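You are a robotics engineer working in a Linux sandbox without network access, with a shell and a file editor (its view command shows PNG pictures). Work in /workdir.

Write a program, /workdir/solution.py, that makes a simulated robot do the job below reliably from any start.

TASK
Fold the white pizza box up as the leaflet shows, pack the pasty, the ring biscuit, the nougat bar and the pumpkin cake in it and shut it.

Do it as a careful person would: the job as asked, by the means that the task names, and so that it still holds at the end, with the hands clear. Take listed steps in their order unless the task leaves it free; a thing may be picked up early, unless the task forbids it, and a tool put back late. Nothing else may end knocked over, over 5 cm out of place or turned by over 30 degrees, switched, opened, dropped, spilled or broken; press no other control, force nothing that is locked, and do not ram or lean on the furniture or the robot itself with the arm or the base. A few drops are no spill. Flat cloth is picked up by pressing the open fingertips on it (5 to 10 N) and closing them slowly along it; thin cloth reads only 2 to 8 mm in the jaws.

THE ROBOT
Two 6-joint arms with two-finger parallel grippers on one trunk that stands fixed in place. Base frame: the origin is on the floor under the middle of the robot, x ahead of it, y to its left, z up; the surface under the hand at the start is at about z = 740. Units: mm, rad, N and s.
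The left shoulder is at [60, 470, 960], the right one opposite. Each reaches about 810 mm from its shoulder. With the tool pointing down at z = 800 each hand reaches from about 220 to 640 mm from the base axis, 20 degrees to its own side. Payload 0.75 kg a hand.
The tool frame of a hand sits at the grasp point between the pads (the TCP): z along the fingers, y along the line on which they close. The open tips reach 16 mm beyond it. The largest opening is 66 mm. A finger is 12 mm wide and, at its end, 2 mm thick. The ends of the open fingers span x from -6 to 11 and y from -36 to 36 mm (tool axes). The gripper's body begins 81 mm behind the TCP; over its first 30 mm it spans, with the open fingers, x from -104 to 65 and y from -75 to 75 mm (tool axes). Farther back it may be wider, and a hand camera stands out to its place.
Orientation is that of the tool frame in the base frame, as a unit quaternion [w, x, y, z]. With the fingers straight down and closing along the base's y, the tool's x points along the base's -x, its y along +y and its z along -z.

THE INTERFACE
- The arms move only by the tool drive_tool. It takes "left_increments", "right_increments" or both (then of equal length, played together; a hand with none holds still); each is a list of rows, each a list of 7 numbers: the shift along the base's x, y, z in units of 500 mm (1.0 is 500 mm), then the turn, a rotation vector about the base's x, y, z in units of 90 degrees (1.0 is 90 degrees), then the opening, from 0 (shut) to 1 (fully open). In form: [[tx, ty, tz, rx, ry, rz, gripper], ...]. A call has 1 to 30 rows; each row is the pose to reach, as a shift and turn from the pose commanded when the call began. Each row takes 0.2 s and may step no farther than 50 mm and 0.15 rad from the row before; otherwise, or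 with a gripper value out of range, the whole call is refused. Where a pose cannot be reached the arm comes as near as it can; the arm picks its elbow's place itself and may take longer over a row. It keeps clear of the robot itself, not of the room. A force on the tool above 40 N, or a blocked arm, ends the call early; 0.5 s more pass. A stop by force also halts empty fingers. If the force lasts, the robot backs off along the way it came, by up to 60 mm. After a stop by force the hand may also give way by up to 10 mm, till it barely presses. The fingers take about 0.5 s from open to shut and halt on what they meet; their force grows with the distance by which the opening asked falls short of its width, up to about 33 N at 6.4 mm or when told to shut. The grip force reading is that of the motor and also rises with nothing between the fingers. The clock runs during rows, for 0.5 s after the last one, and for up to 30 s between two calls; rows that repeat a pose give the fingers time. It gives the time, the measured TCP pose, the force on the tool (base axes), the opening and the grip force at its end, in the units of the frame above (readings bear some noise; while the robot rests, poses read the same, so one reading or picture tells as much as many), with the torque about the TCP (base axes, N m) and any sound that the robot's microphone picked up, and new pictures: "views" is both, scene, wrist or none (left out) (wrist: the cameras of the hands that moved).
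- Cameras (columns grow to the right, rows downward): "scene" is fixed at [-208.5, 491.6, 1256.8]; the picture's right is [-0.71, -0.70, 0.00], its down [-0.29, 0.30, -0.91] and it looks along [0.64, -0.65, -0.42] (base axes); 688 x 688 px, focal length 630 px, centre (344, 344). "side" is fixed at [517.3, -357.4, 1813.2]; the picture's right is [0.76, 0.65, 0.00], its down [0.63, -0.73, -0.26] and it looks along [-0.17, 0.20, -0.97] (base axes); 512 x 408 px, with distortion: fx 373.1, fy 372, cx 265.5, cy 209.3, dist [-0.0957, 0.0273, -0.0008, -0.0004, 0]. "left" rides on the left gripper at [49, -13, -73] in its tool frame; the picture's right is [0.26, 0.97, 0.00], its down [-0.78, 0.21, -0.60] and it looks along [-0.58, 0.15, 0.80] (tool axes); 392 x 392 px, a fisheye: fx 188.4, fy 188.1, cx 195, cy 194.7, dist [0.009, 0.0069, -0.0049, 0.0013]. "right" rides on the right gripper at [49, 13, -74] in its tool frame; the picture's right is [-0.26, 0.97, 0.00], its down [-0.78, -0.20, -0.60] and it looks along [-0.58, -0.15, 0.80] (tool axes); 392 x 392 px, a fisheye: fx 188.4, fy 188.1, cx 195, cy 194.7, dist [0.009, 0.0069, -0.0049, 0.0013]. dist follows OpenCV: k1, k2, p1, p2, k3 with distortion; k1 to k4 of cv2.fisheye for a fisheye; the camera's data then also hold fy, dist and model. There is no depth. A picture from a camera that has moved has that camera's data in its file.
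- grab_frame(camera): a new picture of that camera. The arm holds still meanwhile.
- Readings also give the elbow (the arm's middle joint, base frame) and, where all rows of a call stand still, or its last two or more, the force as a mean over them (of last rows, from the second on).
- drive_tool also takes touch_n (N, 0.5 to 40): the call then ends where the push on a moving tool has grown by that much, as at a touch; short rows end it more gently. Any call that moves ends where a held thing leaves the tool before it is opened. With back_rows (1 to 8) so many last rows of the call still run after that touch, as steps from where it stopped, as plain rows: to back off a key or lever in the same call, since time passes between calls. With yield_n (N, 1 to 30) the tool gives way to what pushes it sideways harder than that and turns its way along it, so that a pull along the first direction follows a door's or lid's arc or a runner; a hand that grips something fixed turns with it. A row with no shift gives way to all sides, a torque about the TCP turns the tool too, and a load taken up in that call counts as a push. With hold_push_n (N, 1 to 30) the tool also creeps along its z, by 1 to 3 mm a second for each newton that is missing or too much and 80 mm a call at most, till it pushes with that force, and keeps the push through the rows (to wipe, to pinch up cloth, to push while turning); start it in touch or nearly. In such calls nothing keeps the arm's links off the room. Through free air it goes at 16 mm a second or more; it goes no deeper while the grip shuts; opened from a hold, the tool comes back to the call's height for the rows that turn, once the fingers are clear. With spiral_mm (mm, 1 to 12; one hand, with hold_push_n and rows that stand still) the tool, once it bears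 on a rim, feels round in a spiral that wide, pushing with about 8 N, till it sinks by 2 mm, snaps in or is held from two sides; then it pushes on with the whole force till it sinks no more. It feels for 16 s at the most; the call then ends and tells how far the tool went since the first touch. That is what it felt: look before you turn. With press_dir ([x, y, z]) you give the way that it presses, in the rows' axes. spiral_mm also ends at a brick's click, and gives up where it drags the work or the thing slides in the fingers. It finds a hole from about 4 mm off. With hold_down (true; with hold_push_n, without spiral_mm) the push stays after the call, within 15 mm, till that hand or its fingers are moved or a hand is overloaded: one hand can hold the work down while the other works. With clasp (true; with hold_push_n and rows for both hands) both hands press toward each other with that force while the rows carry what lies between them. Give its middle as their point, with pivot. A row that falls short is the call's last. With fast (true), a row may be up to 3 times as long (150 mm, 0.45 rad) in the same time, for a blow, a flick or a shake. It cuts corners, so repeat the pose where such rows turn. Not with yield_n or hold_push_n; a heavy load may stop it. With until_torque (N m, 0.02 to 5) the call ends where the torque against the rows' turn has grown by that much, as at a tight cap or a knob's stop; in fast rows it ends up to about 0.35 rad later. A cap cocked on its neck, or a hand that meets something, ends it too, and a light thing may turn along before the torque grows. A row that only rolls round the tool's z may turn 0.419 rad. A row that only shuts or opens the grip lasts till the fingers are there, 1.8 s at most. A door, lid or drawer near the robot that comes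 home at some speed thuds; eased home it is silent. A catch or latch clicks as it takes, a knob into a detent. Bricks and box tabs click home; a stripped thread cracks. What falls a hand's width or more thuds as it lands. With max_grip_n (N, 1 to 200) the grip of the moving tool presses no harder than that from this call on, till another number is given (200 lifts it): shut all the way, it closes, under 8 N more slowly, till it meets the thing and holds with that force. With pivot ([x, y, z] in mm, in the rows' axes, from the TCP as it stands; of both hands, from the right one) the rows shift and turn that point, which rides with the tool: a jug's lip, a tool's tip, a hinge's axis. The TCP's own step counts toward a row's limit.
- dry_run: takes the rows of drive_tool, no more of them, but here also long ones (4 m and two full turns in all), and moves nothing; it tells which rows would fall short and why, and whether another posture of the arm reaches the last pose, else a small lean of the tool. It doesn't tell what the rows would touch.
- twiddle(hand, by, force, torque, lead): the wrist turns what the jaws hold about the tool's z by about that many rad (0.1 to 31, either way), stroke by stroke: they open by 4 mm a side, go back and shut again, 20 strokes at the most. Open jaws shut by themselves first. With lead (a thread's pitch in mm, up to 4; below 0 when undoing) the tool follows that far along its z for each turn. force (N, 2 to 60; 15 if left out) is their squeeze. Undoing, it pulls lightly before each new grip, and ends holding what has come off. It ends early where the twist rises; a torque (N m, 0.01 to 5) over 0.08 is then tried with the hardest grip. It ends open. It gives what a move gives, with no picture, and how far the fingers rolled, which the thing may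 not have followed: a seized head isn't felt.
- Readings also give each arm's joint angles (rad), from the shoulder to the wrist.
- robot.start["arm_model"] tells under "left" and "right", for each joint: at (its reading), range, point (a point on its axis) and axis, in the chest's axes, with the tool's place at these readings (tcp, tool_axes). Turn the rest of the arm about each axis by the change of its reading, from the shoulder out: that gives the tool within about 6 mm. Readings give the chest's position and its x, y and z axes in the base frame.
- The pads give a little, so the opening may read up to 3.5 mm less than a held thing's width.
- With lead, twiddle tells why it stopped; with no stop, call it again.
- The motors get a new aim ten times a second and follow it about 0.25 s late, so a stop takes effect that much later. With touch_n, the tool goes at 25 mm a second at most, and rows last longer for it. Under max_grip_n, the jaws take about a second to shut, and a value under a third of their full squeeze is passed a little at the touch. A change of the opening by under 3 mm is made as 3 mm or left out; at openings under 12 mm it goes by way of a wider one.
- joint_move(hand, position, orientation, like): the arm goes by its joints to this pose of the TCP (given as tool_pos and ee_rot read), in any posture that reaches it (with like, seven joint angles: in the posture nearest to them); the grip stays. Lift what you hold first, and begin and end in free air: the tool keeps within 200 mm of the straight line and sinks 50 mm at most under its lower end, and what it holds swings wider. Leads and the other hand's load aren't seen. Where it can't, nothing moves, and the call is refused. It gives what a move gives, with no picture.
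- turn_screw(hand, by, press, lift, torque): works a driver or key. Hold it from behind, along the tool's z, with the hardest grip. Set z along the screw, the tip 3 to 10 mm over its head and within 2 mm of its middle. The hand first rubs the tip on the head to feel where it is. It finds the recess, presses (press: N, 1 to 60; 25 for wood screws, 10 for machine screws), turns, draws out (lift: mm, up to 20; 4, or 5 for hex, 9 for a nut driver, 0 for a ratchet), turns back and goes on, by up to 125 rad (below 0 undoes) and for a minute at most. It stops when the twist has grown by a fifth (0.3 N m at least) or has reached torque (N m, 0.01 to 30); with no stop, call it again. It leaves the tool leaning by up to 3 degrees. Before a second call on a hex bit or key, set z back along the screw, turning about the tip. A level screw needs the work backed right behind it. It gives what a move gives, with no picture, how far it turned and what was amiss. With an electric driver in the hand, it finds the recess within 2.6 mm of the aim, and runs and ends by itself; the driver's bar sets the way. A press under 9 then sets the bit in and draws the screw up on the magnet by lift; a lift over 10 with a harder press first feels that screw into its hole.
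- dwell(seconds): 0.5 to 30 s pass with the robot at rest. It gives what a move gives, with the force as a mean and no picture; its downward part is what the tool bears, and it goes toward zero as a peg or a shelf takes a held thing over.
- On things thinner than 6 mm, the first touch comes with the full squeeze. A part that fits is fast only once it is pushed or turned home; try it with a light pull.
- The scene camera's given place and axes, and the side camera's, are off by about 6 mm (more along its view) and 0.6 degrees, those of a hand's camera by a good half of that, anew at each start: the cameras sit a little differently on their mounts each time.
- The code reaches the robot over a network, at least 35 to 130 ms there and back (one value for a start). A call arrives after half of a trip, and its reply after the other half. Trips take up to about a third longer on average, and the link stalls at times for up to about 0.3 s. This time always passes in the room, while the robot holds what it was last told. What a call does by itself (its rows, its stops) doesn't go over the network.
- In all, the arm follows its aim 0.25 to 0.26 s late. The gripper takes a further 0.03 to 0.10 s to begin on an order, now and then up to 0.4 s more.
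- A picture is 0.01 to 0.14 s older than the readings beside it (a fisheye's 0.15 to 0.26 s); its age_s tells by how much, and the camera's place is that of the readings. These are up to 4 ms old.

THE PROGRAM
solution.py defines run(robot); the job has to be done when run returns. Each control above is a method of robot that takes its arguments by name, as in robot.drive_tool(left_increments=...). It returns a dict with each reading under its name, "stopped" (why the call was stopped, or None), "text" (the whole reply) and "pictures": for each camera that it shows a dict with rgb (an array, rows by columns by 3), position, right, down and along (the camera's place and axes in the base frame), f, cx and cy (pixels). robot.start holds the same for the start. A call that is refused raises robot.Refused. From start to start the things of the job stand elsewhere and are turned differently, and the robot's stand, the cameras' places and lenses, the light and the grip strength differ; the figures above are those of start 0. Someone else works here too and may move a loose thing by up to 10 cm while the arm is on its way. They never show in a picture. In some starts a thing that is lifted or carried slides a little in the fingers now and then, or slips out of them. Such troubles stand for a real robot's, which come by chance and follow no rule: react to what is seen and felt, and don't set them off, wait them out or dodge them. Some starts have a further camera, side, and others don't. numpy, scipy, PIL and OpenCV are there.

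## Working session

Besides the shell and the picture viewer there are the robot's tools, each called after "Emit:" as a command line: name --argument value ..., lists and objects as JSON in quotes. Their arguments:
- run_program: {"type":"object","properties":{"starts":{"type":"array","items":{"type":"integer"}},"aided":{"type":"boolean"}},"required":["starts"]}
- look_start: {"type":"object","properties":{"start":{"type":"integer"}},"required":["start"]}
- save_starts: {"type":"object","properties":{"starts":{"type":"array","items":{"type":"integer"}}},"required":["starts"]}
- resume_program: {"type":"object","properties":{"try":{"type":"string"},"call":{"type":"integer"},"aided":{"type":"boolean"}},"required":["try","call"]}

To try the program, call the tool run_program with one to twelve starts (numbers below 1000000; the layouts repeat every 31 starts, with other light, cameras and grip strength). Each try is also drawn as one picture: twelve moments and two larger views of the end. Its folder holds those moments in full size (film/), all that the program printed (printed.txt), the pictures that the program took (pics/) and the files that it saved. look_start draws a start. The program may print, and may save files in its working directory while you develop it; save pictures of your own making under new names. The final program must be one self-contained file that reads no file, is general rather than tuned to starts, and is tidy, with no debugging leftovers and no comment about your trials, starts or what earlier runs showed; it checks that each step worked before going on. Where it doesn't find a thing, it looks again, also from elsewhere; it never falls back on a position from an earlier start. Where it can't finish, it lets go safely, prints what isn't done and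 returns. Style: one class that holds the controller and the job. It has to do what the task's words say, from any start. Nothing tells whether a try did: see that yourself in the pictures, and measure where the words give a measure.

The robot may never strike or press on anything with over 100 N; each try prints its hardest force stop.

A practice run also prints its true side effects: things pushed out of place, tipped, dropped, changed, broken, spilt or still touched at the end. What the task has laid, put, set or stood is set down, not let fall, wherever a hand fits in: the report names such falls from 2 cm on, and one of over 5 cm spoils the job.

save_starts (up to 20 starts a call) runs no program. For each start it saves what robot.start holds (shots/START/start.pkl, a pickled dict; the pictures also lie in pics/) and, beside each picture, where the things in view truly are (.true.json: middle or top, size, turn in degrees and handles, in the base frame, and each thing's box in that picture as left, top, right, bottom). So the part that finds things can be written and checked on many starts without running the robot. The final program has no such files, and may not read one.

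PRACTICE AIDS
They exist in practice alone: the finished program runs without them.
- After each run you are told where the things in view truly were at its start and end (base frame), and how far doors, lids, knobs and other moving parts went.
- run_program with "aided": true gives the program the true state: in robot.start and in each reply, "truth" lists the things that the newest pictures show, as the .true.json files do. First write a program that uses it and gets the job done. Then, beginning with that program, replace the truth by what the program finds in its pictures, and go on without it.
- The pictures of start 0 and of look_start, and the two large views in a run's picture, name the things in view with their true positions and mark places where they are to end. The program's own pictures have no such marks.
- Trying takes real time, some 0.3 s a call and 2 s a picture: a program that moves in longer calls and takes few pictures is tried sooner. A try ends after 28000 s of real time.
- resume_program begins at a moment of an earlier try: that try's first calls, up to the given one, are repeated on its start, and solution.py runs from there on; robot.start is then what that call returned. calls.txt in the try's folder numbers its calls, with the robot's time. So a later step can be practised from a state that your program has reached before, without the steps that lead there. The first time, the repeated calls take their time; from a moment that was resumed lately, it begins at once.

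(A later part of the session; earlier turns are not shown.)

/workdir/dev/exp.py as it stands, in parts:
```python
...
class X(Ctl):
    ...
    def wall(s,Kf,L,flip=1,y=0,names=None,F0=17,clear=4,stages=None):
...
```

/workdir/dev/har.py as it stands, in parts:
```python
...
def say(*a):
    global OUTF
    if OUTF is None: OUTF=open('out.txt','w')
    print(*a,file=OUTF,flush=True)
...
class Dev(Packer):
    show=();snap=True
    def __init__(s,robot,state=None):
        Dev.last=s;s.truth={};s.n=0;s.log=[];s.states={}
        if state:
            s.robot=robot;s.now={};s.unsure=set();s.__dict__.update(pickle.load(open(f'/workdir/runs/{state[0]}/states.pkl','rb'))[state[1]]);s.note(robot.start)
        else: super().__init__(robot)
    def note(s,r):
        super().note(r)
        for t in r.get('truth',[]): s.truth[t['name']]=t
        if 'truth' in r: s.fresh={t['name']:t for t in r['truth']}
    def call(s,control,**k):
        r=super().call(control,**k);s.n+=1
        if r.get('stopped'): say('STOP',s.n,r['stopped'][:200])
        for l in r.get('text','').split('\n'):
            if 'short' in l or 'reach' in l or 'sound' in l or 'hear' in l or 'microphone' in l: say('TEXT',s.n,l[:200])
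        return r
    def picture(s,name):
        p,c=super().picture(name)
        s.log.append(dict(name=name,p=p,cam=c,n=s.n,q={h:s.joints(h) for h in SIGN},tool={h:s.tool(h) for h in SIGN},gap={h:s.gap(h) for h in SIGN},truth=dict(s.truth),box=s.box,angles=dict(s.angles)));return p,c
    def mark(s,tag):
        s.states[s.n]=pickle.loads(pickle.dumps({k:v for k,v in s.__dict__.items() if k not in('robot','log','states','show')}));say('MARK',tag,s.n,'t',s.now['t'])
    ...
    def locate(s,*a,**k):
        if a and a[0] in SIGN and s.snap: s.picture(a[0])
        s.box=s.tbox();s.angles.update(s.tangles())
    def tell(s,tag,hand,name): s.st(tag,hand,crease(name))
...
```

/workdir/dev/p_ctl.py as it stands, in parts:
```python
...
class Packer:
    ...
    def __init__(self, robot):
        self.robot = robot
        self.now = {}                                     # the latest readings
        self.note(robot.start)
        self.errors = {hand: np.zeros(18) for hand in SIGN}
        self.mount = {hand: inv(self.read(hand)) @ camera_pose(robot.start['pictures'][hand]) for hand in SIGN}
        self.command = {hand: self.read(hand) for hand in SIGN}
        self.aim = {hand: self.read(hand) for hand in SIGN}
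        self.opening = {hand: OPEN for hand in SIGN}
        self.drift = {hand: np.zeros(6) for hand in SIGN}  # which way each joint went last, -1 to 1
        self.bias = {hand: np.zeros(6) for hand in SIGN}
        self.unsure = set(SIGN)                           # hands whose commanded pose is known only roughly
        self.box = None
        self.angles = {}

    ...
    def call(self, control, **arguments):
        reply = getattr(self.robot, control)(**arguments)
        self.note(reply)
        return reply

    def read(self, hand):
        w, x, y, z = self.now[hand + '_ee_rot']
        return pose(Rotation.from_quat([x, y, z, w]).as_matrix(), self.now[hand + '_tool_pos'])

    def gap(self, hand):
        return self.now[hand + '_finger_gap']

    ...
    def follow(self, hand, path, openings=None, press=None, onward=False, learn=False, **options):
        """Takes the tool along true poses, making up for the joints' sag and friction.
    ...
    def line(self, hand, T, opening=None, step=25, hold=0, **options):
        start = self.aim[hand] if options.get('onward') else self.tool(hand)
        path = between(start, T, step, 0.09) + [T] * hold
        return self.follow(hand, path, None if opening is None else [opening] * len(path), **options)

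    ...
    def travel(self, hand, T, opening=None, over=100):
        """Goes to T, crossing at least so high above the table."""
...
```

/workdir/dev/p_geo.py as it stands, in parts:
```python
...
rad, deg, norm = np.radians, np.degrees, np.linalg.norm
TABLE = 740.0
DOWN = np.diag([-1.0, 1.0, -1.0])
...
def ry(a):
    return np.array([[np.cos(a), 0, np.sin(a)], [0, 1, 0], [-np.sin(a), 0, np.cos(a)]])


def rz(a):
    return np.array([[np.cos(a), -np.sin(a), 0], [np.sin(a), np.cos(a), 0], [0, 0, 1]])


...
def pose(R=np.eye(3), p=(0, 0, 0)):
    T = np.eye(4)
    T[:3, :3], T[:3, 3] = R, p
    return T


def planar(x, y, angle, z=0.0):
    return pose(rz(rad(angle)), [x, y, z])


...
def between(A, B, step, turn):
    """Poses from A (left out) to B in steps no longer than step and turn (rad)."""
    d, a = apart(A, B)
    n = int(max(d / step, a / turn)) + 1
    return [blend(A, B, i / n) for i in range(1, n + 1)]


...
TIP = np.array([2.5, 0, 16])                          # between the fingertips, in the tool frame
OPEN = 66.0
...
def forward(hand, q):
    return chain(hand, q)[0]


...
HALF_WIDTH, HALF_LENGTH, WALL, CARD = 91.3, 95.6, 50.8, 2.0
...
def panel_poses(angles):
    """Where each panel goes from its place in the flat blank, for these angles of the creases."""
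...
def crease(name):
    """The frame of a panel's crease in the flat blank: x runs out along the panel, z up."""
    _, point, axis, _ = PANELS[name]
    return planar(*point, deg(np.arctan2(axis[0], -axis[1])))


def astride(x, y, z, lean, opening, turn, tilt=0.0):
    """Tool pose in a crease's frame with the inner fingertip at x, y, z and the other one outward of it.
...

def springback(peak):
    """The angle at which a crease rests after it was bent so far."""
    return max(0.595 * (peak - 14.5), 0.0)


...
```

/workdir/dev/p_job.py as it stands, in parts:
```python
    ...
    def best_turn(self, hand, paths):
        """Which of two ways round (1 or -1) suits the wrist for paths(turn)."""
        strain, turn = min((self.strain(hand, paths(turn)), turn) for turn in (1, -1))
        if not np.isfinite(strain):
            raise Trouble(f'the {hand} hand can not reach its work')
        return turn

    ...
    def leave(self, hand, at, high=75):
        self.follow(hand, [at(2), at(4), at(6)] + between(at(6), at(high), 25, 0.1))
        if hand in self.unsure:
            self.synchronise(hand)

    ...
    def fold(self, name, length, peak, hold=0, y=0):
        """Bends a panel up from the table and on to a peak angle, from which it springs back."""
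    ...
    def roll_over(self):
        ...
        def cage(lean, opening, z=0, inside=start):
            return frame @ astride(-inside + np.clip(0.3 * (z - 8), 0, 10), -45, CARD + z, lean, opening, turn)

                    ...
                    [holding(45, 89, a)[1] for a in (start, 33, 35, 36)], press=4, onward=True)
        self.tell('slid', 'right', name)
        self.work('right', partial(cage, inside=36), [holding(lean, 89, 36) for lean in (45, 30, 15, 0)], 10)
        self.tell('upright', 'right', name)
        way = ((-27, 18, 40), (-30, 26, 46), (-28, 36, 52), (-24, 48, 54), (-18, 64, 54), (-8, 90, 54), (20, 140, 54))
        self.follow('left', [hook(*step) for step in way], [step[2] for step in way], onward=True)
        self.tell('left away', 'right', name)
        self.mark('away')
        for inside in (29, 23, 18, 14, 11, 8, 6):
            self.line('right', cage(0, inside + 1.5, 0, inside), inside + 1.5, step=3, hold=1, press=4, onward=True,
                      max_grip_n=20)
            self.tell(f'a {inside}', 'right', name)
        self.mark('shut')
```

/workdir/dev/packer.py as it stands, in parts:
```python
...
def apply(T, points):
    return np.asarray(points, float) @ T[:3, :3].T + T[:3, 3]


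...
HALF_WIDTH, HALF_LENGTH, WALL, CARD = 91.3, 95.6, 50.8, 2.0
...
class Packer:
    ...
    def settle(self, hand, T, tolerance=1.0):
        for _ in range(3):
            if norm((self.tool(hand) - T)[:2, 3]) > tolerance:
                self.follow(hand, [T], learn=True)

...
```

```bash
cd /workdir; ls runs/072_start1 runs/073_start1; cat solution.py; cat runs/072_start1/out.txt; cat runs/073_start1/out.txt; cat dev/build.sh dev/o.sh; cat dev/t8.py
```

```text
runs/072_start1:
calls.txt
film
film.png
log.pkl
out.txt
pics
printed.txt
solution.py
states.pkl

runs/073_start1:
calls.txt
film
film.png
log.pkl
out.txt
pics
printed.txt
solution.py
states.pkl
import sys; sys.path.insert(0,'/workdir/dev')
from har import *
@main
def run(robot):
    c=Dev(robot,('072_start1',266));h='right';c.show=('F','A','B','Lw','Rw','P','L','K');name='front wall';KF=crease(name)
    c.locate();K=c.box@KF;turn=1 if (K@astride(0,0,0,0,0,1))[0,0]<0 else -1
    R=lambda g,z:K@astride(-2-g/2,-45,2+z,0,g,turn)
    c.line(h,R(30,1),30,hold=2,onward=True);c.leave(h,partial(R,30));c.tell('free',h,name);c.picture('right');c.mark('locked')
    c.synchronise('left');c.park('left')
    c.locate();c.drag(planar(405,-215,4,TABLE));c.picture('right');c.mark('moved')
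    c.fold('left lid wing',43.9,150,4);c.picture('right');c.mark('Lw')
    c.fold('right lid wing',43.9,150,4);c.picture('right');c.mark('Rw')
    c.fold('lid flap',42,160,4);c.picture('right');c.mark('P');c.tell('end',h,name)
full [-21.5 -45.3   2.6] [  1.9 -44.8   2.6] g 23.4 26.3 F [4. 5. 4.] Ls90 Lf90 F89 A96 B66 box [ 376.  -236.2] -5
dwell [-21.6 -45.1   2.8] [  1.8 -44.7   2.8] g 23.4 26.3 F [4. 5. 4.] Ls90 Lf90 F89 A96 B66 box [ 376.  -236.6] -5
r -3 [-12.3 -44.7   2.8] [  1.7 -44.5   2.1] g 14.1 26.8 F [-3. -2.  7.] Ls90 Lf90 F89 A75 B97 box [ 375. -241.] -6
r -6 [ -5.7 -45.2   2.9] [  1.3 -45.2   2.1] g 7.0 23.1 F [-4. -4.  8.] Ls89 Lf90 F90 A74 B106 box [ 375.  -241.4] -5
r 0 [ -5.6 -45.4   2.6] [  1.8 -45.4   2.6] g 7.4 23.3 F [3. 0. 8.] Ls89 Lf90 F90 A78 B102 box [ 375.8 -240.4] -5
TEXT 261 heard: click, click
r 5 [ -5.5 -44.5   2.8] [  2.2 -44.4   3.4] g 7.7 25.1 F [ 3. -1.  7.] Ls89 Lf90 F90 A83 B98 box [ 376.  -240.4] -5
r 10 [ -5.8 -45.2   3.4] [  4.2 -45.1   5.1] g 10.2 26.8 F [5. 4. 7.] Ls89 Lf90 F91 A83 B98 box [ 375.8 -240.4] -5
r 0 [ -5.2 -45.3   3.2] [  1.8 -45.3   3.1] g 7.0 22.3 F [-5. -5.  9.] Ls89 Lf90 F90 A83 B98 box [ 375.8 -240.4] -5
r -6 [ -5.6 -45.    3.9] [  1.4 -45.    3.2] g 7.0 22.6 F [-5. -5.  7.] Ls89 Lf90 F90 A83 B98 box [ 377. -239.] -5
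r 0 [ -5.1 -44.9   2.9] [  1.9 -44.9   2.9] g 7.0 22.2 F [4. 2. 6.] Ls89 Lf90 F90 A84 B97 box [ 376.8 -238.4] -5
MARK end 266 t 555.1
free [-20.  -42.6  74.4] [ 10.1 -42.7  73.8] g 30.1 0.1 F [-3. -2. -0.] F90 A84 B95 K-0 L0? Lw0? Rw0? P0? box [ 376.2 -241. ] -5
MARK locked 270 t 559.7
MARK moved 280 t 583.0
ceback (most recent call last):
  File "/workdir/dev/har.py", line 55, in run
    try: f(robot)
         ~^^^^^^^
  File "solution.py", line 11, in run
    c.fold('left lid wing',43.9,150,4);c.picture('right');c.mark('Lw')
    ~~~~~~^^^^^^^^^^^^^^^^^^^^^^^^^^^^
  File "/workdir/dev/packer.py", line 820, in fold
    turn = self.best_turn(hand, lambda turn: [self.straddle(name, 12, y, turn)(lean, 50) for lean in (-2, 25, 52)])
  File "/workdir/dev/packer.py", line 736, in best_turn
    raise Trouble(f'the {hand} hand can not reach its work')
packer.Trouble: the right hand can not reach its work

#!/bin/bash
cd /workdir/dev; cat p_geo.py p_ctl.py p_see.py p_job.py > packer.py; python3 -c "import packer"
#!/bin/bash
# o.sh [n]: out.txt of the last n runs
for d in $(ls -d /workdir/runs/* | tail -${1:-1}); do basename $d; cat $d/out.txt | sed 's/  */ /g; s/\[ /[/g; s/\.0\b//g; s/\. / /g; s/\.\]/]/g; s/, / /g' | cut -c1-220; done
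from packer import *
BODY=np.array([[x,y,z] for x in(-104,65) for y in(-75,75) for z in(-81,-111)],float)
def ok(hand,path):
    qs=[inverse(hand,T) for T in path]
    if any(q is None for q in qs): return False
    qs=np.array(qs)
    if not((qs>LIMITS[:,0]+.12)&(qs<LIMITS[:,1]-.12)).all() or qs[:,2].min()<.45 or np.ptp(qs[:,5])>3.3 or np.abs(np.diff(qs[:,5])).max()>2.5: return False
    if qs[:,4].min()<rad(11): return False
    for T in path:
        b=apply(T,BODY)
        if ((b[:,0]<190)&(b[:,2]<870)).any(): return False
    return True
def fold(name):
    return lambda B,t:[('right',[B@crease(name)@astride(-a,0,2,r,g,t) for a,r,g in((12,-2,66),(15,10,60),(20,20,50),(25,28,50),(30,36,40),(40,44,30),(45,52,20))])]
def ear(su,sv):
    return lambda B,t:[('right',[B@planar(su*37.3,sv*132.8,90-su*(90+sv*s))@astride(0,0,2,3.5,g,t) for s,g in((-5,66),(-20,48),(30,14),(72,64))])]
def roll(B,t):
    K=B@crease('front wall');t=1 if (K@astride(0,0,0,0,0,1))[0,0]<0 else -1
    return [('right',[K@astride(-32,-45,z,r,g,t) for r,g,z in((-1,66,100),(-6,10,2),(22,60,2),(45,55,2))]),('left',[K@astride(x,50,z,-30,g,-t,15) for x,z,g in((-48,84,66),(-48,35,66),(-23,14,29))])]
OPS={'a':fold('left side'),'b':fold('right side'),'c':ear(1,1),'d':ear(-1,1),'e':ear(1,-1),'f':ear(-1,-1),'g':fold('wall top'),'h':fold('front wall'),'i':roll,'j':fold('left lid wing'),'k':fold('right lid wing'),'l':fold('lid flap')}
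for a in(-30,-20,-10,0,10,20,30):
    print('heading',a,'  x=',*[f'{x:<9d}' for x in range(340,501,20)])
    for y in range(-100,-321,-30):
        print(f'{y:15d}',*[f"{''.join(k for k,f in OPS.items() if not any(all(ok(h,p) for h,p in f(planar(x,y,a,TABLE),t)) for t in(1,-1))) or '.':9s}" for x in range(340,501,20)])
```

View /workdir/start0/pics/000_scene.png

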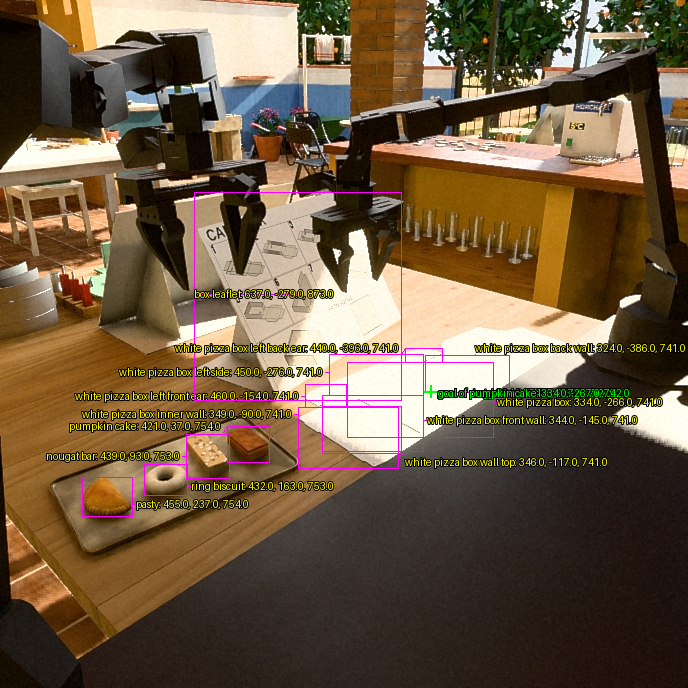

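```bash
cd /workdir; python3 - <<'E'
import re
s=open('dev/p_job.py').read()
s=s[:s.index("        for inside in (29, 23, 18, 14, 11, 8, 6):")]+'''        for inside in (29, 23, 18, 14):
            self.line('right', cage(0, inside + 1.5, 0, inside), inside + 1.5, step=3, hold=1, press=4, onward=True,
                      max_grip_n=20)
            self.tell(f'a {inside}', 'right', name)
        self.click(frame, turn)

    def click(self, frame, turn):
        """Squeezes the doubled front wall and rocks it, until its tabs drop into their slots."""
        def at(lean, opening, z=0):
            across = opening * np.array([np.cos(rad(lean)), np.sin(rad(lean))])
            return frame @ astride(2 - across[0], -45, CARD + z + max(-across[1], 0), lean, opening, turn)

        self.heard = ''
        for lean in (0, -3, -6, 0, 5, 10, 0, -6, 0, 5, 10, 0):
            self.line('right', at(lean, self.gap('right')), 0, step=3, hold=2, press=2, onward=True, max_grip_n=200)
            self.tell(f'r {lean}', 'right', 'front wall')
            if lean == 0 and 'click' in self.heard:
                break
        self.line('right', at(0, 30, 1) @ pose(p=[0, 0, 0]), 30, hold=2, onward=True)
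        self.leave('right', lambda z: frame @ astride(-17, -45, CARD + z, 0, 30, turn))

    def carry(self, target):
        """Slides the box to a place on the table, holding it by its doubled front wall."""
        hand = 'right'

        def at(box, turn, z=0, opening=0):
            return box @ crease('front wall') @ astride(-2 - opening / 2, 0, 22 + z, 0, opening, turn)

        boxes = between(self.box, target, 14, 0.04) + [target]
        turn = self.best_turn(hand, lambda turn: [at(box, turn) for box in [self.box] + boxes])
        self.travel(hand, at(self.box, turn, 55), 36)
        self.line(hand, at(self.box, turn), 36, learn=True)
        self.line(hand, at(self.box, turn), 0, hold=3, onward=True, max_grip_n=20)
        self.follow(hand, [at(box, turn) for box in boxes])
        self.line(hand, at(target, turn), 36, hold=2, onward=True)
        self.leave(hand, partial(at, target, turn), 55)
        self.box = target
'''
open('dev/p_job.py','w').write(s)
s=open('dev/p_ctl.py').read()
s=s.replace("""        self.note(reply)
        return reply
""","""        self.note(reply)
        self.heard += reply.get('heard') or ''
        return reply
""").replace("""        self.box = None
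""","""        self.heard = ''
        self.box = None
""")
open('dev/p_ctl.py','w').write(s)
s=open('dev/har.py').read()
s=s.replace("show=();snap=True","show=();snap=True;heard=''")
open('dev/har.py','w').write(s)
E
dev/build.sh
cat > solution.py <<'E'
import sys; sys.path.insert(0,'/workdir/dev')
from har import *
@main
def run(robot):
    c=Dev(robot,('073_start1',280));h='right';c.show=('Lw','Rw','P','L','K')
    c.locate(h);c.carry(planar(400,-150,-18,TABLE));c.picture('right');c.tell('carried',h,'front wall');c.mark('moved')
    c.fold('left lid wing',43.9,155,5);c.picture('right');c.mark('Lw')
    c.locate(h);c.carry(planar(405,-205,5,TABLE));c.picture('right');c.tell('carried',h,'front wall');c.mark('moved')
    c.fold('right lid wing',43.9,155,5);c.picture('right');c.mark('Rw')
    c.fold('lid flap',42,160,5);c.picture('right');c.mark('P');c.tell('end',h,'front wall')
E
```

```text
(no output)
```

Emit:
resume_program --try "073_start1" --call 280 --aided true

```text
start 1: the program ran to its end; ended at 856 s after 139 calls; force stops 0; side effects: none; picture: runs/074_start1/film.png
truly, at the start (base frame, mm): white pizza box middle [369.0, -197.0, 741.0], turned 172.0 degrees; pasty middle [497.0, 80.0, 754.0], turned -160.0 degrees; white pizza box inside top [369.0, -199.0, 742.0], turned 172.0 degrees; ring biscuit middle [487.0, 157.0, 753.0], turned -164.0 degrees; nougat bar middle [452.0, 218.0, 753.0], turned -167.0 degrees; pumpkin cake middle [446.0, 276.0, 754.0], turned -162.0 degrees; white pizza box front wall middle [385.0, -77.0, 741.0], turned to -0.0 degrees (shut 90.0, open 0.0); white pizza box wall top middle [389.0, -49.0, 741.0], turned to -0.0 degrees (shut 90.0, open 0.0); white pizza box right front ear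 middle [270.0, -61.0, 741.0], turned to -0.0 degrees (shut 90.0, open 0.0); white pizza box inner wall middle [393.0, -22.0, 741.0], turned to 0.0 degrees (shut 90.0, open 0.0); baking sheet middle [470.0, 175.0, 744.0], turned -164.0 degrees; white pizza box right side middle [253.0, -181.0, 741.0], turned to 0.0 degrees (shut 90.0, open 0.0); white pizza box left front ear middle [501.0, -92.0, 741.0], turned to -0.0 degrees (shut 90.0, open 0.0); white pizza box left side middle [484.0, -213.0, 741.0], turned to 0.0 degrees (shut 90.0, open 0.0); white pizza box back wall middle [352.0, -317.0, 741.0], turned to -0.0 degrees (shut 90.0, open 0.0); white pizza box right back ear middle [237.0, -301.0, 741.0], turned to 0.0 degrees (shut 90.0, open 0.0)
truly, at the end (base frame, mm): white pizza box middle [389.0, -209.0, 741.0], turned -176.0 degrees; pasty middle [497.0, 80.0, 754.0], turned -160.0 degrees; white pizza box inside top [389.0, -211.0, 743.0], turned -176.0 degrees; ring biscuit middle [487.0, 157.0, 753.0], turned -164.0 degrees; nougat bar middle [452.0, 218.0, 753.0], turned -167.0 degrees; pumpkin cake middle [446.0, 276.0, 754.0], turned -162.0 degrees; white pizza box lid flap middle [412.0, -538.0, 762.0], turned to 88.2 degrees (shut 90.0, open 0.0); white pizza box lid middle [405.0, -446.0, 741.0], turned to 0.0 degrees (shut 90.0, open 0.0); white pizza box left lid wing middle [496.0, -444.0, 761.0], turned to 79.0 degrees (shut 90.0, open 0.0); white pizza box right lid wing middle [318.0, -456.0, 761.0], turned to 89.6 degrees (shut 90.0, open 0.0); white pizza box back wall middle [397.0, -330.0, 741.0], turned to -0.0 degrees (shut 90.0, open 0.0); white pizza box left back ear middle [460.0, -303.0, 767.0], turned to 79.2 degrees (shut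 90.0, open 0.0); white pizza box right back ear middle [331.0, -314.0, 767.0], turned to 74.3 degrees (shut 90.0, open 0.0); baking sheet middle [470.0, 175.0, 744.0], turned -164.0 degrees; box leaflet middle [626.0, -268.0, 873.0], turned -93.0 degrees; white pizza box left side middle [481.0, -203.0, 767.0], turned to 89.0 degrees (shut 90.0, open 0.0)
truly, parts that move: white pizza box front wall turns from 90 (shut) to 0 (open) degrees: -0 at the start, -0 to 90 on the way, 89.5 at the end; white pizza box wall top turns from 90 (shut) to 0 (open) degrees: -0 at the start, -0 to 86.6 on the way, 86.6 at the end; white pizza box right front ear turns from 90 (shut) to 0 (open) degrees: -0 at the start, -0 to 89.6 on the way, 89.6 at the end; white pizza box inner wall turns from 90 (shut) to 0 (open) degrees: 0 at the start, 0 to 97.1 on the way, 92.6 at the end; white pizza box right side turns from 90 (shut) to 0 (open) degrees: 0 at the start, 0 to 89 on the way, 89 at the end; white pizza box left front ear turns from 90 (shut) to 0 (open) degrees: -0 at the start, -0 to 89.6 on the way, 89.6 at the end; white pizza box left side turns from 90 (shut) to 0 (open) degrees: 0 at the start, 0 to 89 on the way, 89 at the end; white pizza box back wall turns from 90 (shut) to 0 (open) degrees: -0 at the start, -0.4 to 0.1 on the way, -0 at the end
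```

```bash
cd /workdir; dev/o.sh
```

```text
074_start1
carried [-18.9 1.4 80.6] [16.9 1.3 80.8] g 35.8 0 F [-3 -2 -1] K-0 L0? Lw0? Rw0? P0? box [401.4 -151 ] -18
MARK moved 288 t 595.4
down 18.1 rest 0 [-17.7 0.5 2.7] [47.6 0.3 0.9] g 65.3 0.1 F [7 0 14] K-0 L0 Lw0 Rw0 P0 box [401.7 -150.9] -18
close 62 [-18.4 0.5 2.8] [42.7 0.2 1.4] g 61.1 8.6 F [9 2 15] K-0 L0 Lw1 Rw0 P0 box [401.7 -150.9] -18
roll 12 60.6 [-18.1 0.6 2.9] [40.3 0.3 15.7] g 59.8 8.6 F [7 2 16] K-0 L0 Lw21 Rw0 P0 box [401.4 -150.9] -18
roll 48 53.1 [-18.8 0.5 3.6] [11.1 0.8 36.3] g 44.2 0.1 F [4 2 16] K-0 L0 Lw6 Rw0 P0 box [402.1 -151.8] -18
down 18.3 rest 6 [-17.5 0.1 2.6] [46.2 -0.1 0.6] g 63.7 0.1 F [10 1 14] K-0 L0 Lw6 Rw0 P0 box [399.7 -153 ] -18
close 61.4 [-17.5 0.1 2.6] [43 -0.2 1 ] g 60.5 3.3 F [8 1 14] K-0 L0 Lw7 Rw0 P0 box [399.7 -153 ] -18
STOP 308 stopped in row 16 (right hand): the held thing left the tool; the commanded pose is now the measured one
roll 48 50.5 [0.1 -1.8 3.6] [28.9 0.3 35.7] g 43.2 0.1 F [6 -0 17] K-0 L0 Lw33 Rw0 P0 box [397.2 -148.9] -21
down 24.9 rest 32 [-24.5 -0.3 2.5] [39.5 -0.7 0.5] g 64 0.1 F [7 2 12] K-0 L0 Lw32 Rw0 P0 box [394.4 -149 ] -21
close 58.7 [-24.6 -0.4 2.4] [31.7 -0.9 0.6] g 56.3 1.9 F [6 1 15] K-0 L0 Lw37 Rw0 P0 box [394.2 -149 ] -21
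roll 48 38.7 [-18.7 -1.5 3.3] [3.6 -1.1 28.1] g 33.3 0.1 F [5 -0 17] K-0 L0 Lw106 Rw0 P0 box [393.7 -149.1] -22
down 37.6 rest 56 [-37 0.6 2.5] [27.9 0.2 0.6] g 65 0.1 F [8 2 14] K-0 L0 Lw56 Rw0 P0 box [389.7 -149.1] -22
swept 18.8 [-38.4 1.1 3.1] [-28.3 1.3 15.2] g 15.7 0.2 F [4 0 23] K-0 L0 Lw156 Rw0 P0 box [389 -153.2] -22
MARK Lw 335 t 680.3
carried [-19 -0.9 79 ] [17.2 -0.9 79.1] g 36.2 0 F [3 2 -1] K-0 L0? Lw84? Rw0? P0? box [404.6 -205.6] 5
MARK moved 343 t 696.7
down 18.1 rest 0 [-18.5 -0.2 2.9] [46.7 -0.6 0.3] g 65.3 0.2 F [9 0 12] K-0 L0 Lw84 Rw0 P0 box [404.3 -205.5] 5
close 62 [-18.8 0.2 2.7] [41.7 0.2 0.7] g 60.5 8.5 F [-5 -2 22] K-0 L0 Lw84 Rw1 P0 box [403 -205.5] 5
roll 12 60 [-18.8 -0 2.8] [39.4 0 15.3] g 59.5 7.8 F [-5 0 22] K-0 L0 Lw84 Rw21 P0 box [403 -205.5] 5
roll 48 52.9 [-19.8 -0.2 3.5] [10.7 -0.2 36.7] g 45.1 0.1 F [-1 0 19] K-0 L0 Lw84 Rw6 P0 box [402.9 -205.8] 4
down 18.3 rest 6 [-19.7 0.2 2.8] [44.6 0.4 0.2] g 64.3 0.1 F [3 -2 10] K-0 L0 Lw84 Rw6 P0 box [402.8 -205.5] 5
close 61.4 [-19.7 0.2 2.8] [41.3 0.5 0.3] g 61.1 5.1 F [-3 -3 23] K-0 L0 Lw84 Rw6 P0 box [401.9 -205.6] 4
roll 48 50.9 [-17.1 -0.1 3.4] [14.8 -0.1 39.3] g 48 2.2 F [-4 0 23] K-0 L0 Lw84 Rw74 P0 box [402.1 -205.7] 5
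down 26.2 rest 35 [-28.9 -0.4 2.6] [36.9 -0.2 0.2] g 65.9 0 F [5 -2 6] K-0 L0 Lw84 Rw35 P0 box [403 -205.5] 5
swept 17.4 [-30.4 -0.1 3.7] [-19.7 -0.1 16.4] g 16.6 0.2 F [-0 -1 22] K-0 L0 Lw84 Rw144 P0 box [400.9 -205.8] 4
down 45 rest 77 [-45.6 -0.1 2.7] [20.3 -0.1 0.3] g 65.9 0.1 F [5 -0 9] K-0 L0 Lw84 Rw77 P0 box [400.9 -206 ] 4
swept 20.7 [-46.4 -0.8 3.4] [-35.3 -0.9 17.2] g 17.6 0.1 F [-4 0 24] K-0 L0 Lw79 Rw157 P0 box [394.9 -207 ] 4
MARK Rw 380 t 778.2
down 20 rest 0 [-19.5 0.6 2.9] [46 -0.2 0.9] g 65.6 0.1 F [8 -3 12] K-0 L0 Lw79 Rw90 P0 box [395.6 -206.6] 4
close 62 [-19.6 0.6 3.2] [41.2 -0.2 1 ] g 60.8 8 F [6 -2 11] K-0 L0 Lw79 Rw90 P0 box [395.3 -206.5] 4
roll 12 60.2 [-19.4 0.5 3.1] [39.1 -0.1 15.6] g 59.8 8.5 F [8 -3 15] K-0 L0 Lw79 Rw90 P20 box [395.2 -206.5] 4
roll 48 51.8 [-18.7 0.5 4 ] [14.4 0.3 40.9] g 49.6 2.7 F [-3 -1 21] K-0 L0 Lw79 Rw90 P69 box [395.2 -206.5] 4
down 26.3 rest 32 [-25.2 1.6 2.8] [39.7 1.1 0.8] g 65 0 F [8 -1 13] K-0 L0 Lw79 Rw90 P32 box [395.1 -206.2] 4
close 58.9 [-24.8 1.7 2.8] [32.1 1.3 1 ] g 57 2.8 F [6 -1 16] K-0 L0 Lw79 Rw90 P35 box [395 -206.4] 4
roll 48 37.1 [-25.6 1.4 3.8] [-4.9 1.5 26.9] g 31 0.1 F [-2 0 20] K-0 L0 Lw79 Rw90 P115 box [394.1 -207.1] 4
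down 39.4 rest 58 [-39.5 1.6 2.9] [26.4 1 0.8] g 65.9 0 F [7 -2 12] K-0 L0 Lw79 Rw90 P58 box [393.8 -206.2] 4
swept 18.6 [-40.2 1.9 3.3] [-30.2 2.1 15.4] g 15.7 0.1 F [-6 -2 26] K-0 L0 Lw79 Rw90 P156 box [391.9 -209.9] 4
down 45 rest 81 [-43.7 2.4 2.8] [21.6 1.9 0.9] g 65.3 0.1 F [8 -4 14] K-0 L0 Lw79 Rw90 P81 box [390.9 -208.2] 4
swept 17.4 [-44.6 2.3 3.5] [-35.3 2.4 14.8] g 14.7 0.1 F [-4 -2 22] K-0 L0 Lw79 Rw90 P160 box [389.9 -210.4] 4
MARK P 419 t 856.4
end [-446 -4.8 77.7] [-380.1 -4.7 78.3] g 65.9 0 F [0 0 -1] K-0 L0 Lw79 Rw90 P88 box [389 -209.2] 4
```

```bash
cd /workdir
python3 - <<'E'
s=open('dev/p_geo.py').read()
s=s.replace('''def springback(peak):''','''def abreast(x, y, z, lean, turn=1):
    """Tool pose in a crease's frame with both fingertips along the crease, about x, y, z; lean tips it outward."""
    R = ry(rad(lean)) @ rz(rad(90 - 90 * turn)) @ DOWN
    return pose(R, np.array([x, y, z]) - R @ TIP)


def springback(peak):''')
open('dev/p_geo.py','w').write(s)
s=open('dev/p_job.py').read()
s+='''
    def brace(self):
        """Sets the left fingertips against the front wall, so that the box can't slide forward."""
        frame = self.box @ crease('front wall')
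        self.travel('left', frame @ abreast(30, 0, 90, 38), OPEN, over=130)
        self.line('left', frame @ abreast(12, 0, 38, 38), learn=True)
        self.line('left', frame @ abreast(4.5, 0, 36, 38), learn=True)

    def lift_lid(self):
        """Takes the lid up by its flap, which bends the back wall's crease."""
        hand, top = 'right', 68

        def at(angle, turn, opening=0, z=0):
            frame = self.box @ panel_poses({'back wall': angle})['lid'] @ crease('lid flap')
            return frame @ astride(-opening / 2, 0, 20 + z, -max(angle - 56, 0), 0, turn) @ pose(p=[0, 0, 0])

        turn = self.best_turn(hand, lambda turn: [at(angle, turn) for angle in range(0, top + 1, 17)])
        self.travel(hand, at(0, turn, z=55), 36)
        self.line(hand, at(0, turn), 36, learn=True)
        self.line(hand, at(0, turn), 0, hold=3, onward=True, max_grip_n=12)
        for angles in (range(3, 22, 3), range(24, 46, 3), range(47, top + 1, 3)):
            self.follow(hand, [at(angle, turn) for angle in angles], onward=True)
            self.tell(f'lift {angles[-1]}', hand, 'back wall')
        self.call('dwell', seconds=5)
        self.follow(hand, [at(angle, turn) for angle in range(top, 37, -5)], onward=True)
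        self.line(hand, at(38, turn), 36, hold=2, onward=True)
        self.leave(hand, lambda z: at(38, turn, z=z), 55)
'''
open('dev/p_job.py','w').write(s)
E
dev/build.sh
cat > solution.py <<'E'
import sys; sys.path.insert(0,'/workdir/dev')
from har import *
@main
def run(robot):
    c=Dev(robot,('074_start1',419));h='right';c.show=('Lw','Rw','P','L','K','Lb','Rb')
    c.locate(h);c.brace();c.tell('braced','left','front wall');c.mark('braced')
    c.lift_lid();c.picture('right');c.tell('lifted',h,'back wall');c.mark('lifted')
E
```

```text
(no output)
```

Emit:
resume_program --try "074_start1" --call 419 --aided true

```text
start 1: the program ran to its end; ended at 888 s after 15 calls; force stops 0; side effects: none; picture: runs/075_start1/film.png
truly, at the start (base frame, mm): white pizza box middle [369.0, -197.0, 741.0], turned 172.0 degrees; pasty middle [497.0, 80.0, 754.0], turned -160.0 degrees; white pizza box inside top [369.0, -199.0, 742.0], turned 172.0 degrees; ring biscuit middle [487.0, 157.0, 753.0], turned -164.0 degrees; nougat bar middle [452.0, 218.0, 753.0], turned -167.0 degrees; pumpkin cake middle [446.0, 276.0, 754.0], turned -162.0 degrees; white pizza box front wall middle [385.0, -77.0, 741.0], turned to -0.0 degrees (shut 90.0, open 0.0); white pizza box wall top middle [389.0, -49.0, 741.0], turned to -0.0 degrees (shut 90.0, open 0.0); white pizza box right front ear middle [270.0, -61.0, 741.0], turned to -0.0 degrees (shut 90.0, open 0.0); white pizza box inner wall middle [393.0, -22.0, 741.0], turned to 0.0 degrees (shut 90.0, open 0.0); baking sheet middle [470.0, 175.0, 744.0], turned -164.0 degrees; white pizza box right side middle [253.0, -181.0, 741.0], turned to 0.0 degrees (shut 90.0, open 0.0); white pizza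 box left front ear middle [501.0, -92.0, 741.0], turned to -0.0 degrees (shut 90.0, open 0.0); white pizza box left side middle [484.0, -213.0, 741.0], turned to 0.0 degrees (shut 90.0, open 0.0); white pizza box back wall middle [352.0, -317.0, 741.0], turned to -0.0 degrees (shut 90.0, open 0.0); white pizza box right back ear middle [237.0, -301.0, 741.0], turned to 0.0 degrees (shut 90.0, open 0.0)
truly, at the end (base frame, mm): white pizza box middle [391.0, -216.0, 742.0], turned -177.0 degrees; pasty middle [497.0, 80.0, 754.0], turned -160.0 degrees; white pizza box inside top [391.0, -218.0, 743.0], turned -177.0 degrees; ring biscuit middle [487.0, 157.0, 753.0], turned -164.0 degrees; nougat bar middle [452.0, 218.0, 753.0], turned -167.0 degrees; pumpkin cake middle [446.0, 276.0, 754.0], turned -162.0 degrees; white pizza box wall top middle [385.0, -123.0, 792.0], turned to 86.7 degrees (shut 90.0, open 0.0); white pizza box front wall middle [385.0, -121.0, 767.0], turned to 89.5 degrees (shut 90.0, open 0.0); white pizza box inner wall middle [385.0, -127.0, 767.0], turned to 92.5 degrees (shut 90.0, open 0.0); white pizza box right side middle [299.0, -222.0, 767.0], turned to 89.0 degrees (shut 90.0, open 0.0); white pizza box left side middle [482.0, -211.0, 767.0], turned to 89.0 degrees (shut 90.0, open 0.0); white pizza box lid flap middle [410.0, -526.0, 830.0], turned to 82.4 degrees (shut 90.0, open 0.0); white pizza box lid middle [405.0, -447.0, 776.0], turned to 23.4 degrees (shut 90.0, open 0.0); white pizza box left lid wing middle [495.0, -437.0, 795.0], turned to 79.0 degrees (shut 90.0, open 0.0); white pizza box right lid wing middle [317.0, -448.0, 795.0], turned to 89.6 degrees (shut 90.0, open 0.0); white pizza box left back ear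 middle [461.0, -310.0, 768.0], turned to 79.2 degrees (shut 90.0, open 0.0)
truly, parts that move: white pizza box front wall turns from 90 (shut) to 0 (open) degrees: -0 at the start, -0 to 89.6 on the way, 89.5 at the end; white pizza box wall top turns from 90 (shut) to 0 (open) degrees: -0 at the start, -0 to 86.7 on the way, 86.7 at the end; white pizza box right front ear turns from 90 (shut) to 0 (open) degrees: -0 at the start, -0 to 89.6 on the way, 89.6 at the end; white pizza box inner wall turns from 90 (shut) to 0 (open) degrees: 0 at the start, 0 to 95.4 on the way, 92.5 at the end; white pizza box right side turns from 90 (shut) to 0 (open) degrees: 0 at the start, 0 to 89 on the way, 89 at the end; white pizza box left front ear turns from 90 (shut) to 0 (open) degrees: -0 at the start, -0 to -0 on the way, -0 at the end; white pizza box left side turns from 90 (shut) to 0 (open) degrees: 0 at the start, 0 to 89 on the way, 89 at the end; white pizza box back wall turns from 90 (shut) to 0 (open) degrees: -0 at the start, -1.7 to 11.4 on the way, -1.7 at the end
```

```bash
cd /workdir; dev/o.sh
```

```text
075_start1
braced [7.3 -30.4 35.4] [7.7 35.5 35.3] g 65.9 0 F [-2 4 1] Lb79? Rb74? K-0 L0 Lw79 Rw90 P88 box [389.9 -212 ] 4
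MARK braced 423 t 864.3
lift 21 [208.9 0.4 103.3] [210.7 0.4 104 ] g 1.9 11.7 F [2 -1 -1] Lb79? Rb74? K11 L11 Lw79 Rw90 P89 box [393 -212.6] 4
lift 45 [146.1 -0.3 181.8] [147.4 -0.3 183.1] g 1.9 11.1 F [2 0 0] Lb79? Rb74? K11 L37 Lw79 Rw90 P84 box [393.8 -214.2] 3
lift 68 [63 0.9 225.3] [64.1 0.9 226.9] g 1.9 12.3 F [-0 -3 -0] Lb79 Rb74? K11? L62 Lw79 Rw90 P67 box [392 -216.1] 3
lifted [116.4 0.6 194.6] [144.7 0.6 216.7] g 35.8 0 F [-2 -1 -1] Lb79 Rb74? K-2? L23 Lw79 Rw90 P82 box [391 -216.3] 3
MARK lifted 434 t 888.3
```

View /workdir/runs/075_start1/film.png

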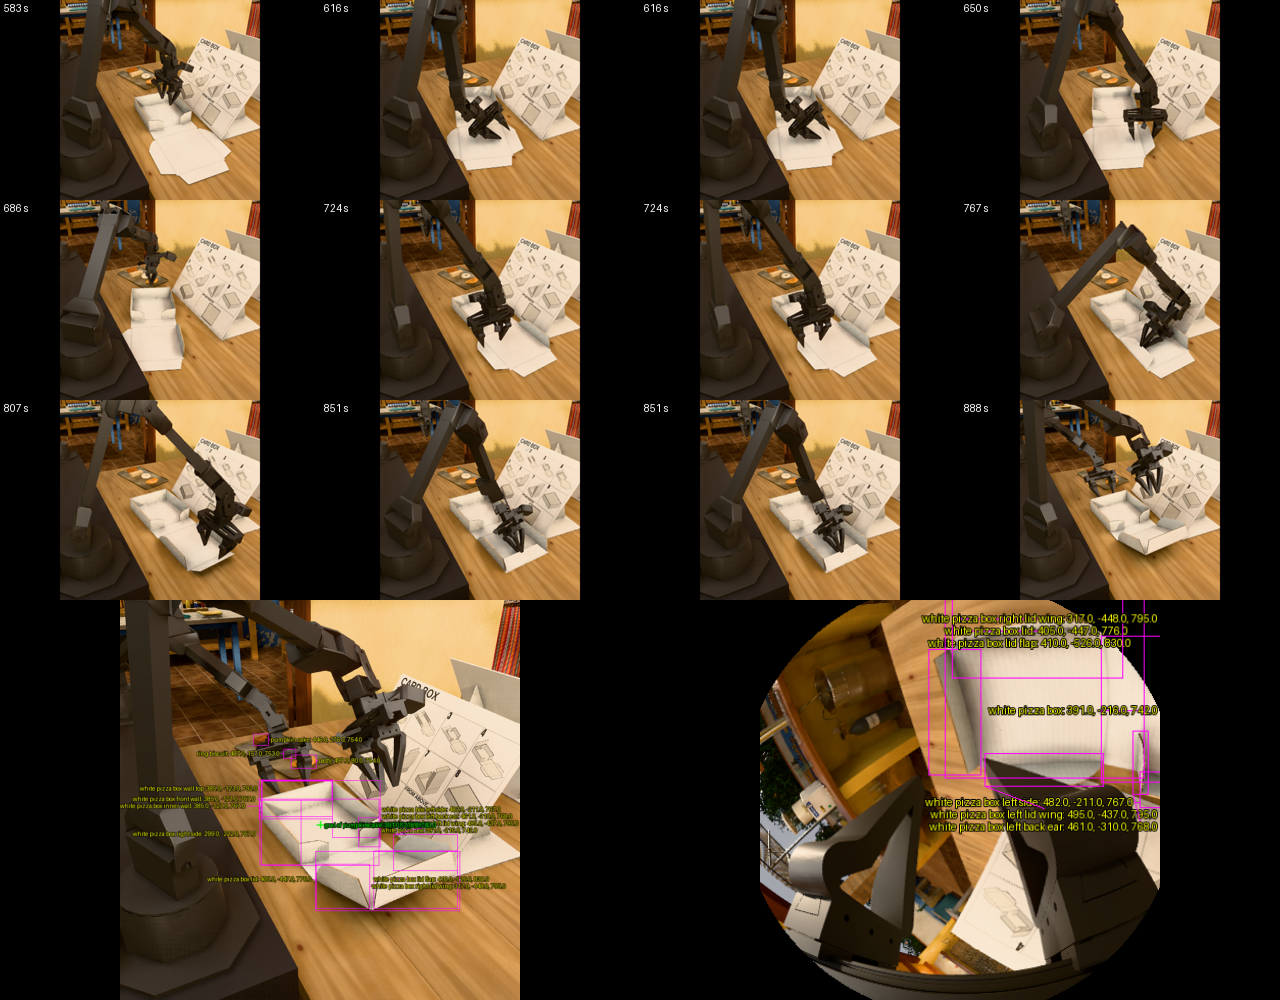

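```bash
cd /workdir
python3 - <<'E'
s=open('dev/p_job.py').read()
s=s.replace('''    def lift_lid(self):''','''    def side_grip(self, z=0):
        """The pose in which the left hand holds the near side wall, leaning toward the front."""
        return self.box @ crease('front wall') @ abreast(-62 + 0.6 * z, HALF_WIDTH * -1, 28 + z, 38)

    def hold_box(self):
        self.travel('left', self.side_grip(60), 34, over=130)
        self.line('left', self.side_grip(), 34, learn=True)
        self.settle('left', self.side_grip())
        self.line('left', self.side_grip(), 0, hold=3, onward=True, max_grip_n=20)
        self.follow('left', [self.side_grip()] * 3, press=[2, 4, 6], onward=True)

    def push(self, back, lid, along, lean, off=0):
        """The pose in which the right fingertips touch the lid's outside, so far along from its crease."""
        P = self.box @ panel_poses({'back wall': back, 'lid': lid})['lid'] @ crease('lid')
        T = self.box @ crease('back wall') @ abreast(0, 0, 0, lean)
        T[:3, 3] += apply(P, [along, 0, -off]) - apply(T, TIP + [4.5, 0, 0])
        return T

    def lift_lid(self):''')
open('dev/p_job.py','w').write(s)
E
dev/build.sh
cd dev; python3 -c "
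from packer import *
print(apply(crease('front wall'),[0,-91,0]), apply(crease('back wall'),[10,0,0]))"; cd ..
sed -i 's/HALF_WIDTH \* -1/HALF_WIDTH/' dev/p_job.py; dev/build.sh
cat > solution.py <<'E'
import sys; sys.path.insert(0,'/workdir/dev')
from har import *
@main
def run(robot):
    c=Dev(robot,('074_start1',419));h='right';c.show=('Lw','Rw','P','L','K','Lb','Rb')
    c.locate(h);c.hold_box();c.tell('held','left','front wall');c.locate();c.mark('held')
    c.lift_lid();c.picture('right');c.tell('lifted',h,'back wall');c.mark('lifted')
E
```

```text
[91.  95.6  0. ] [ 6.123234e-16 -1.056000e+02  0.000000e+00]
```

Emit:
resume_program --try "074_start1" --call 419 --aided true

```text
start 1: the program ran to its end; ended at 892 s after 17 calls; force stops 0; side effects: bake box right side is still touched; picture: runs/076_start1/film.png
truly, at the start (base frame, mm): white pizza box middle [369.0, -197.0, 741.0], turned 172.0 degrees; pasty middle [497.0, 80.0, 754.0], turned -160.0 degrees; white pizza box inside top [369.0, -199.0, 742.0], turned 172.0 degrees; ring biscuit middle [487.0, 157.0, 753.0], turned -164.0 degrees; nougat bar middle [452.0, 218.0, 753.0], turned -167.0 degrees; pumpkin cake middle [446.0, 276.0, 754.0], turned -162.0 degrees; white pizza box front wall middle [385.0, -77.0, 741.0], turned to -0.0 degrees (shut 90.0, open 0.0); white pizza box wall top middle [389.0, -49.0, 741.0], turned to -0.0 degrees (shut 90.0, open 0.0); white pizza box right front ear middle [270.0, -61.0, 741.0], turned to -0.0 degrees (shut 90.0, open 0.0); white pizza box inner wall middle [393.0, -22.0, 741.0], turned to 0.0 degrees (shut 90.0, open 0.0); baking sheet middle [470.0, 175.0, 744.0], turned -164.0 degrees; white pizza box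 right side middle [253.0, -181.0, 741.0], turned to 0.0 degrees (shut 90.0, open 0.0); white pizza box left front ear middle [501.0, -92.0, 741.0], turned to -0.0 degrees (shut 90.0, open 0.0); white pizza box left side middle [484.0, -213.0, 741.0], turned to 0.0 degrees (shut 90.0, open 0.0); white pizza box back wall middle [352.0, -317.0, 741.0], turned to -0.0 degrees (shut 90.0, open 0.0); white pizza box right back ear middle [237.0, -301.0, 741.0], turned to 0.0 degrees (shut 90.0, open 0.0)
truly, at the end (base frame, mm): white pizza box middle [390.0, -210.0, 741.0], turned -177.0 degrees; pasty middle [497.0, 80.0, 754.0], turned -160.0 degrees; white pizza box inside top [390.0, -211.0, 743.0], turned -177.0 degrees; ring biscuit middle [487.0, 157.0, 753.0], turned -164.0 degrees; nougat bar middle [452.0, 218.0, 753.0], turned -167.0 degrees; pumpkin cake middle [446.0, 276.0, 754.0], turned -162.0 degrees; white pizza box right side middle [298.0, -215.0, 767.0], turned to 89.1 degrees (shut 90.0, open 0.0); white pizza box inner wall middle [384.0, -120.0, 767.0], turned to 92.5 degrees (shut 90.0, open 0.0); white pizza box wall top middle [384.0, -117.0, 792.0], turned to 86.7 degrees (shut 90.0, open 0.0); white pizza box front wall middle [384.0, -114.0, 767.0], turned to 89.4 degrees (shut 90.0, open 0.0); white pizza box right back ear middle [331.0, -313.0, 767.0], turned to 75.2 degrees (shut 90.0, open 0.0); white pizza box lid flap middle [408.0, -519.0, 829.0], turned to 84.6 degrees (shut 90.0, open 0.0); white pizza box lid middle [403.0, -440.0, 775.0], turned to 21.7 degrees (shut 90.0, open 0.0); white pizza box left lid wing middle [494.0, -431.0, 795.0], turned to 79.0 degrees (shut 90.0, open 0.0); white pizza box right lid wing middle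 [316.0, -441.0, 795.0], turned to 89.6 degrees (shut 90.0, open 0.0); white pizza box left side middle [481.0, -204.0, 767.0], turned to 89.0 degrees (shut 90.0, open 0.0)
truly, parts that move: white pizza box front wall turns from 90 (shut) to 0 (open) degrees: -0 at the start, -0 to 89.4 on the way, 89.4 at the end; white pizza box wall top turns from 90 (shut) to 0 (open) degrees: -0 at the start, -0 to 86.7 on the way, 86.7 at the end; white pizza box right front ear turns from 90 (shut) to 0 (open) degrees: -0 at the start, -0 to -0 on the way, -0 at the end; white pizza box inner wall turns from 90 (shut) to 0 (open) degrees: 0 at the start, 0 to 92.5 on the way, 92.5 at the end; white pizza box right side turns from 90 (shut) to 0 (open) degrees: 0 at the start, 0 to 89.1 on the way, 89.1 at the end; white pizza box left front ear turns from 90 (shut) to 0 (open) degrees: -0 at the start, -0 to -0 on the way, -0 at the end; white pizza box left side turns from 90 (shut) to 0 (open) degrees: 0 at the start, 0 to 89 on the way, 89 at the end; white pizza box back wall turns from 90 (shut) to 0 (open) degrees: -0 at the start, -0 to -0 on the way, -0 at the end
```

```bash
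cd /workdir; dev/o.sh
```

```text
076_start1
held [-63.8 90.2 29.2] [-63.8 91.8 29.2] g 1.6 16.2 F [-1 4 9] Lb79? Rb74 K-0? L0 Lw79 Rw90 P88 box [389.1 -209 ] 4
MARK held 425 t 868.1
lift 21 [208.9 0.5 102.6] [210.7 0.5 103.3] g 1.9 11.7 F [1 3 -3] Lb79? Rb74 K-0? L12 Lw79 Rw90 P86 box [390 -208.6] 4
lift 45 [146.1 -0.4 178.5] [147.5 -0.4 179.9] g 1.9 12 F [-4 0 -4] Lb79? Rb75 K-0? L37 Lw79 Rw90 P80 box [390.1 -211.1] 4
lift 68 [65.8 -5.6 221.6] [66.9 -5.6 223.2] g 1.9 11.7 F [-2 -2 -3] Lb79? Rb76 K-0? L60 Lw79 Rw90 P65 box [392 -210.8] 5
lifted [123.5 2.5 193.5] [151.6 2.5 215.7] g 35.8 0 F [-0 -0 -1] Lb79? Rb75 K-0? L22 Lw79 Rw90 P85 box [389.6 -209.5] 3
MARK lifted 436 t 892
```

```bash
cd /workdir; cat > solution.py <<'E'
import sys; sys.path.insert(0,'/workdir/dev')
from har import *
@main
def run(robot):
    c=Dev(robot,('076_start1',425));h='right';c.show=('P','L','K')
    def at(angle,lag, turn=1, opening=0, z=0):
        frame = c.box @ panel_poses({'back wall': angle})['lid'] @ crease('lid flap')
        return frame @ astride(-opening / 2, 0, 20 + z, -lag, 0, turn)
    turn = c.best_turn(h, lambda turn: [at(angle,0, turn) for angle in range(0, 60, 17)])
    c.travel(h, at(0,0, turn, z=55), 36)
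    c.line(h, at(0,0, turn), 36, learn=True)
    c.line(h, at(0,0, turn), 0, hold=3, onward=True, max_grip_n=15)
    c.mark('grip');c.picture('right')
    W='white pizza box'
    for a,lag in((5,5),(10,10),(14,12),(18,12),(22,12),(26,12),(30,12),(36,10),(45,5)):
        c.line(h,at(a,lag,turn),onward=True,step=6)
        c.tell(f'{a} {lag}',h,'back wall');say('   ',[(k[16:],v.get('pivot',v['centre'])[2]) for k,v in c.fresh.items() if k in(W,W+' lid',W+' back wall')],c.now['left_force'])
    say(list(c.fresh))
E
```

```text
(no output)
```

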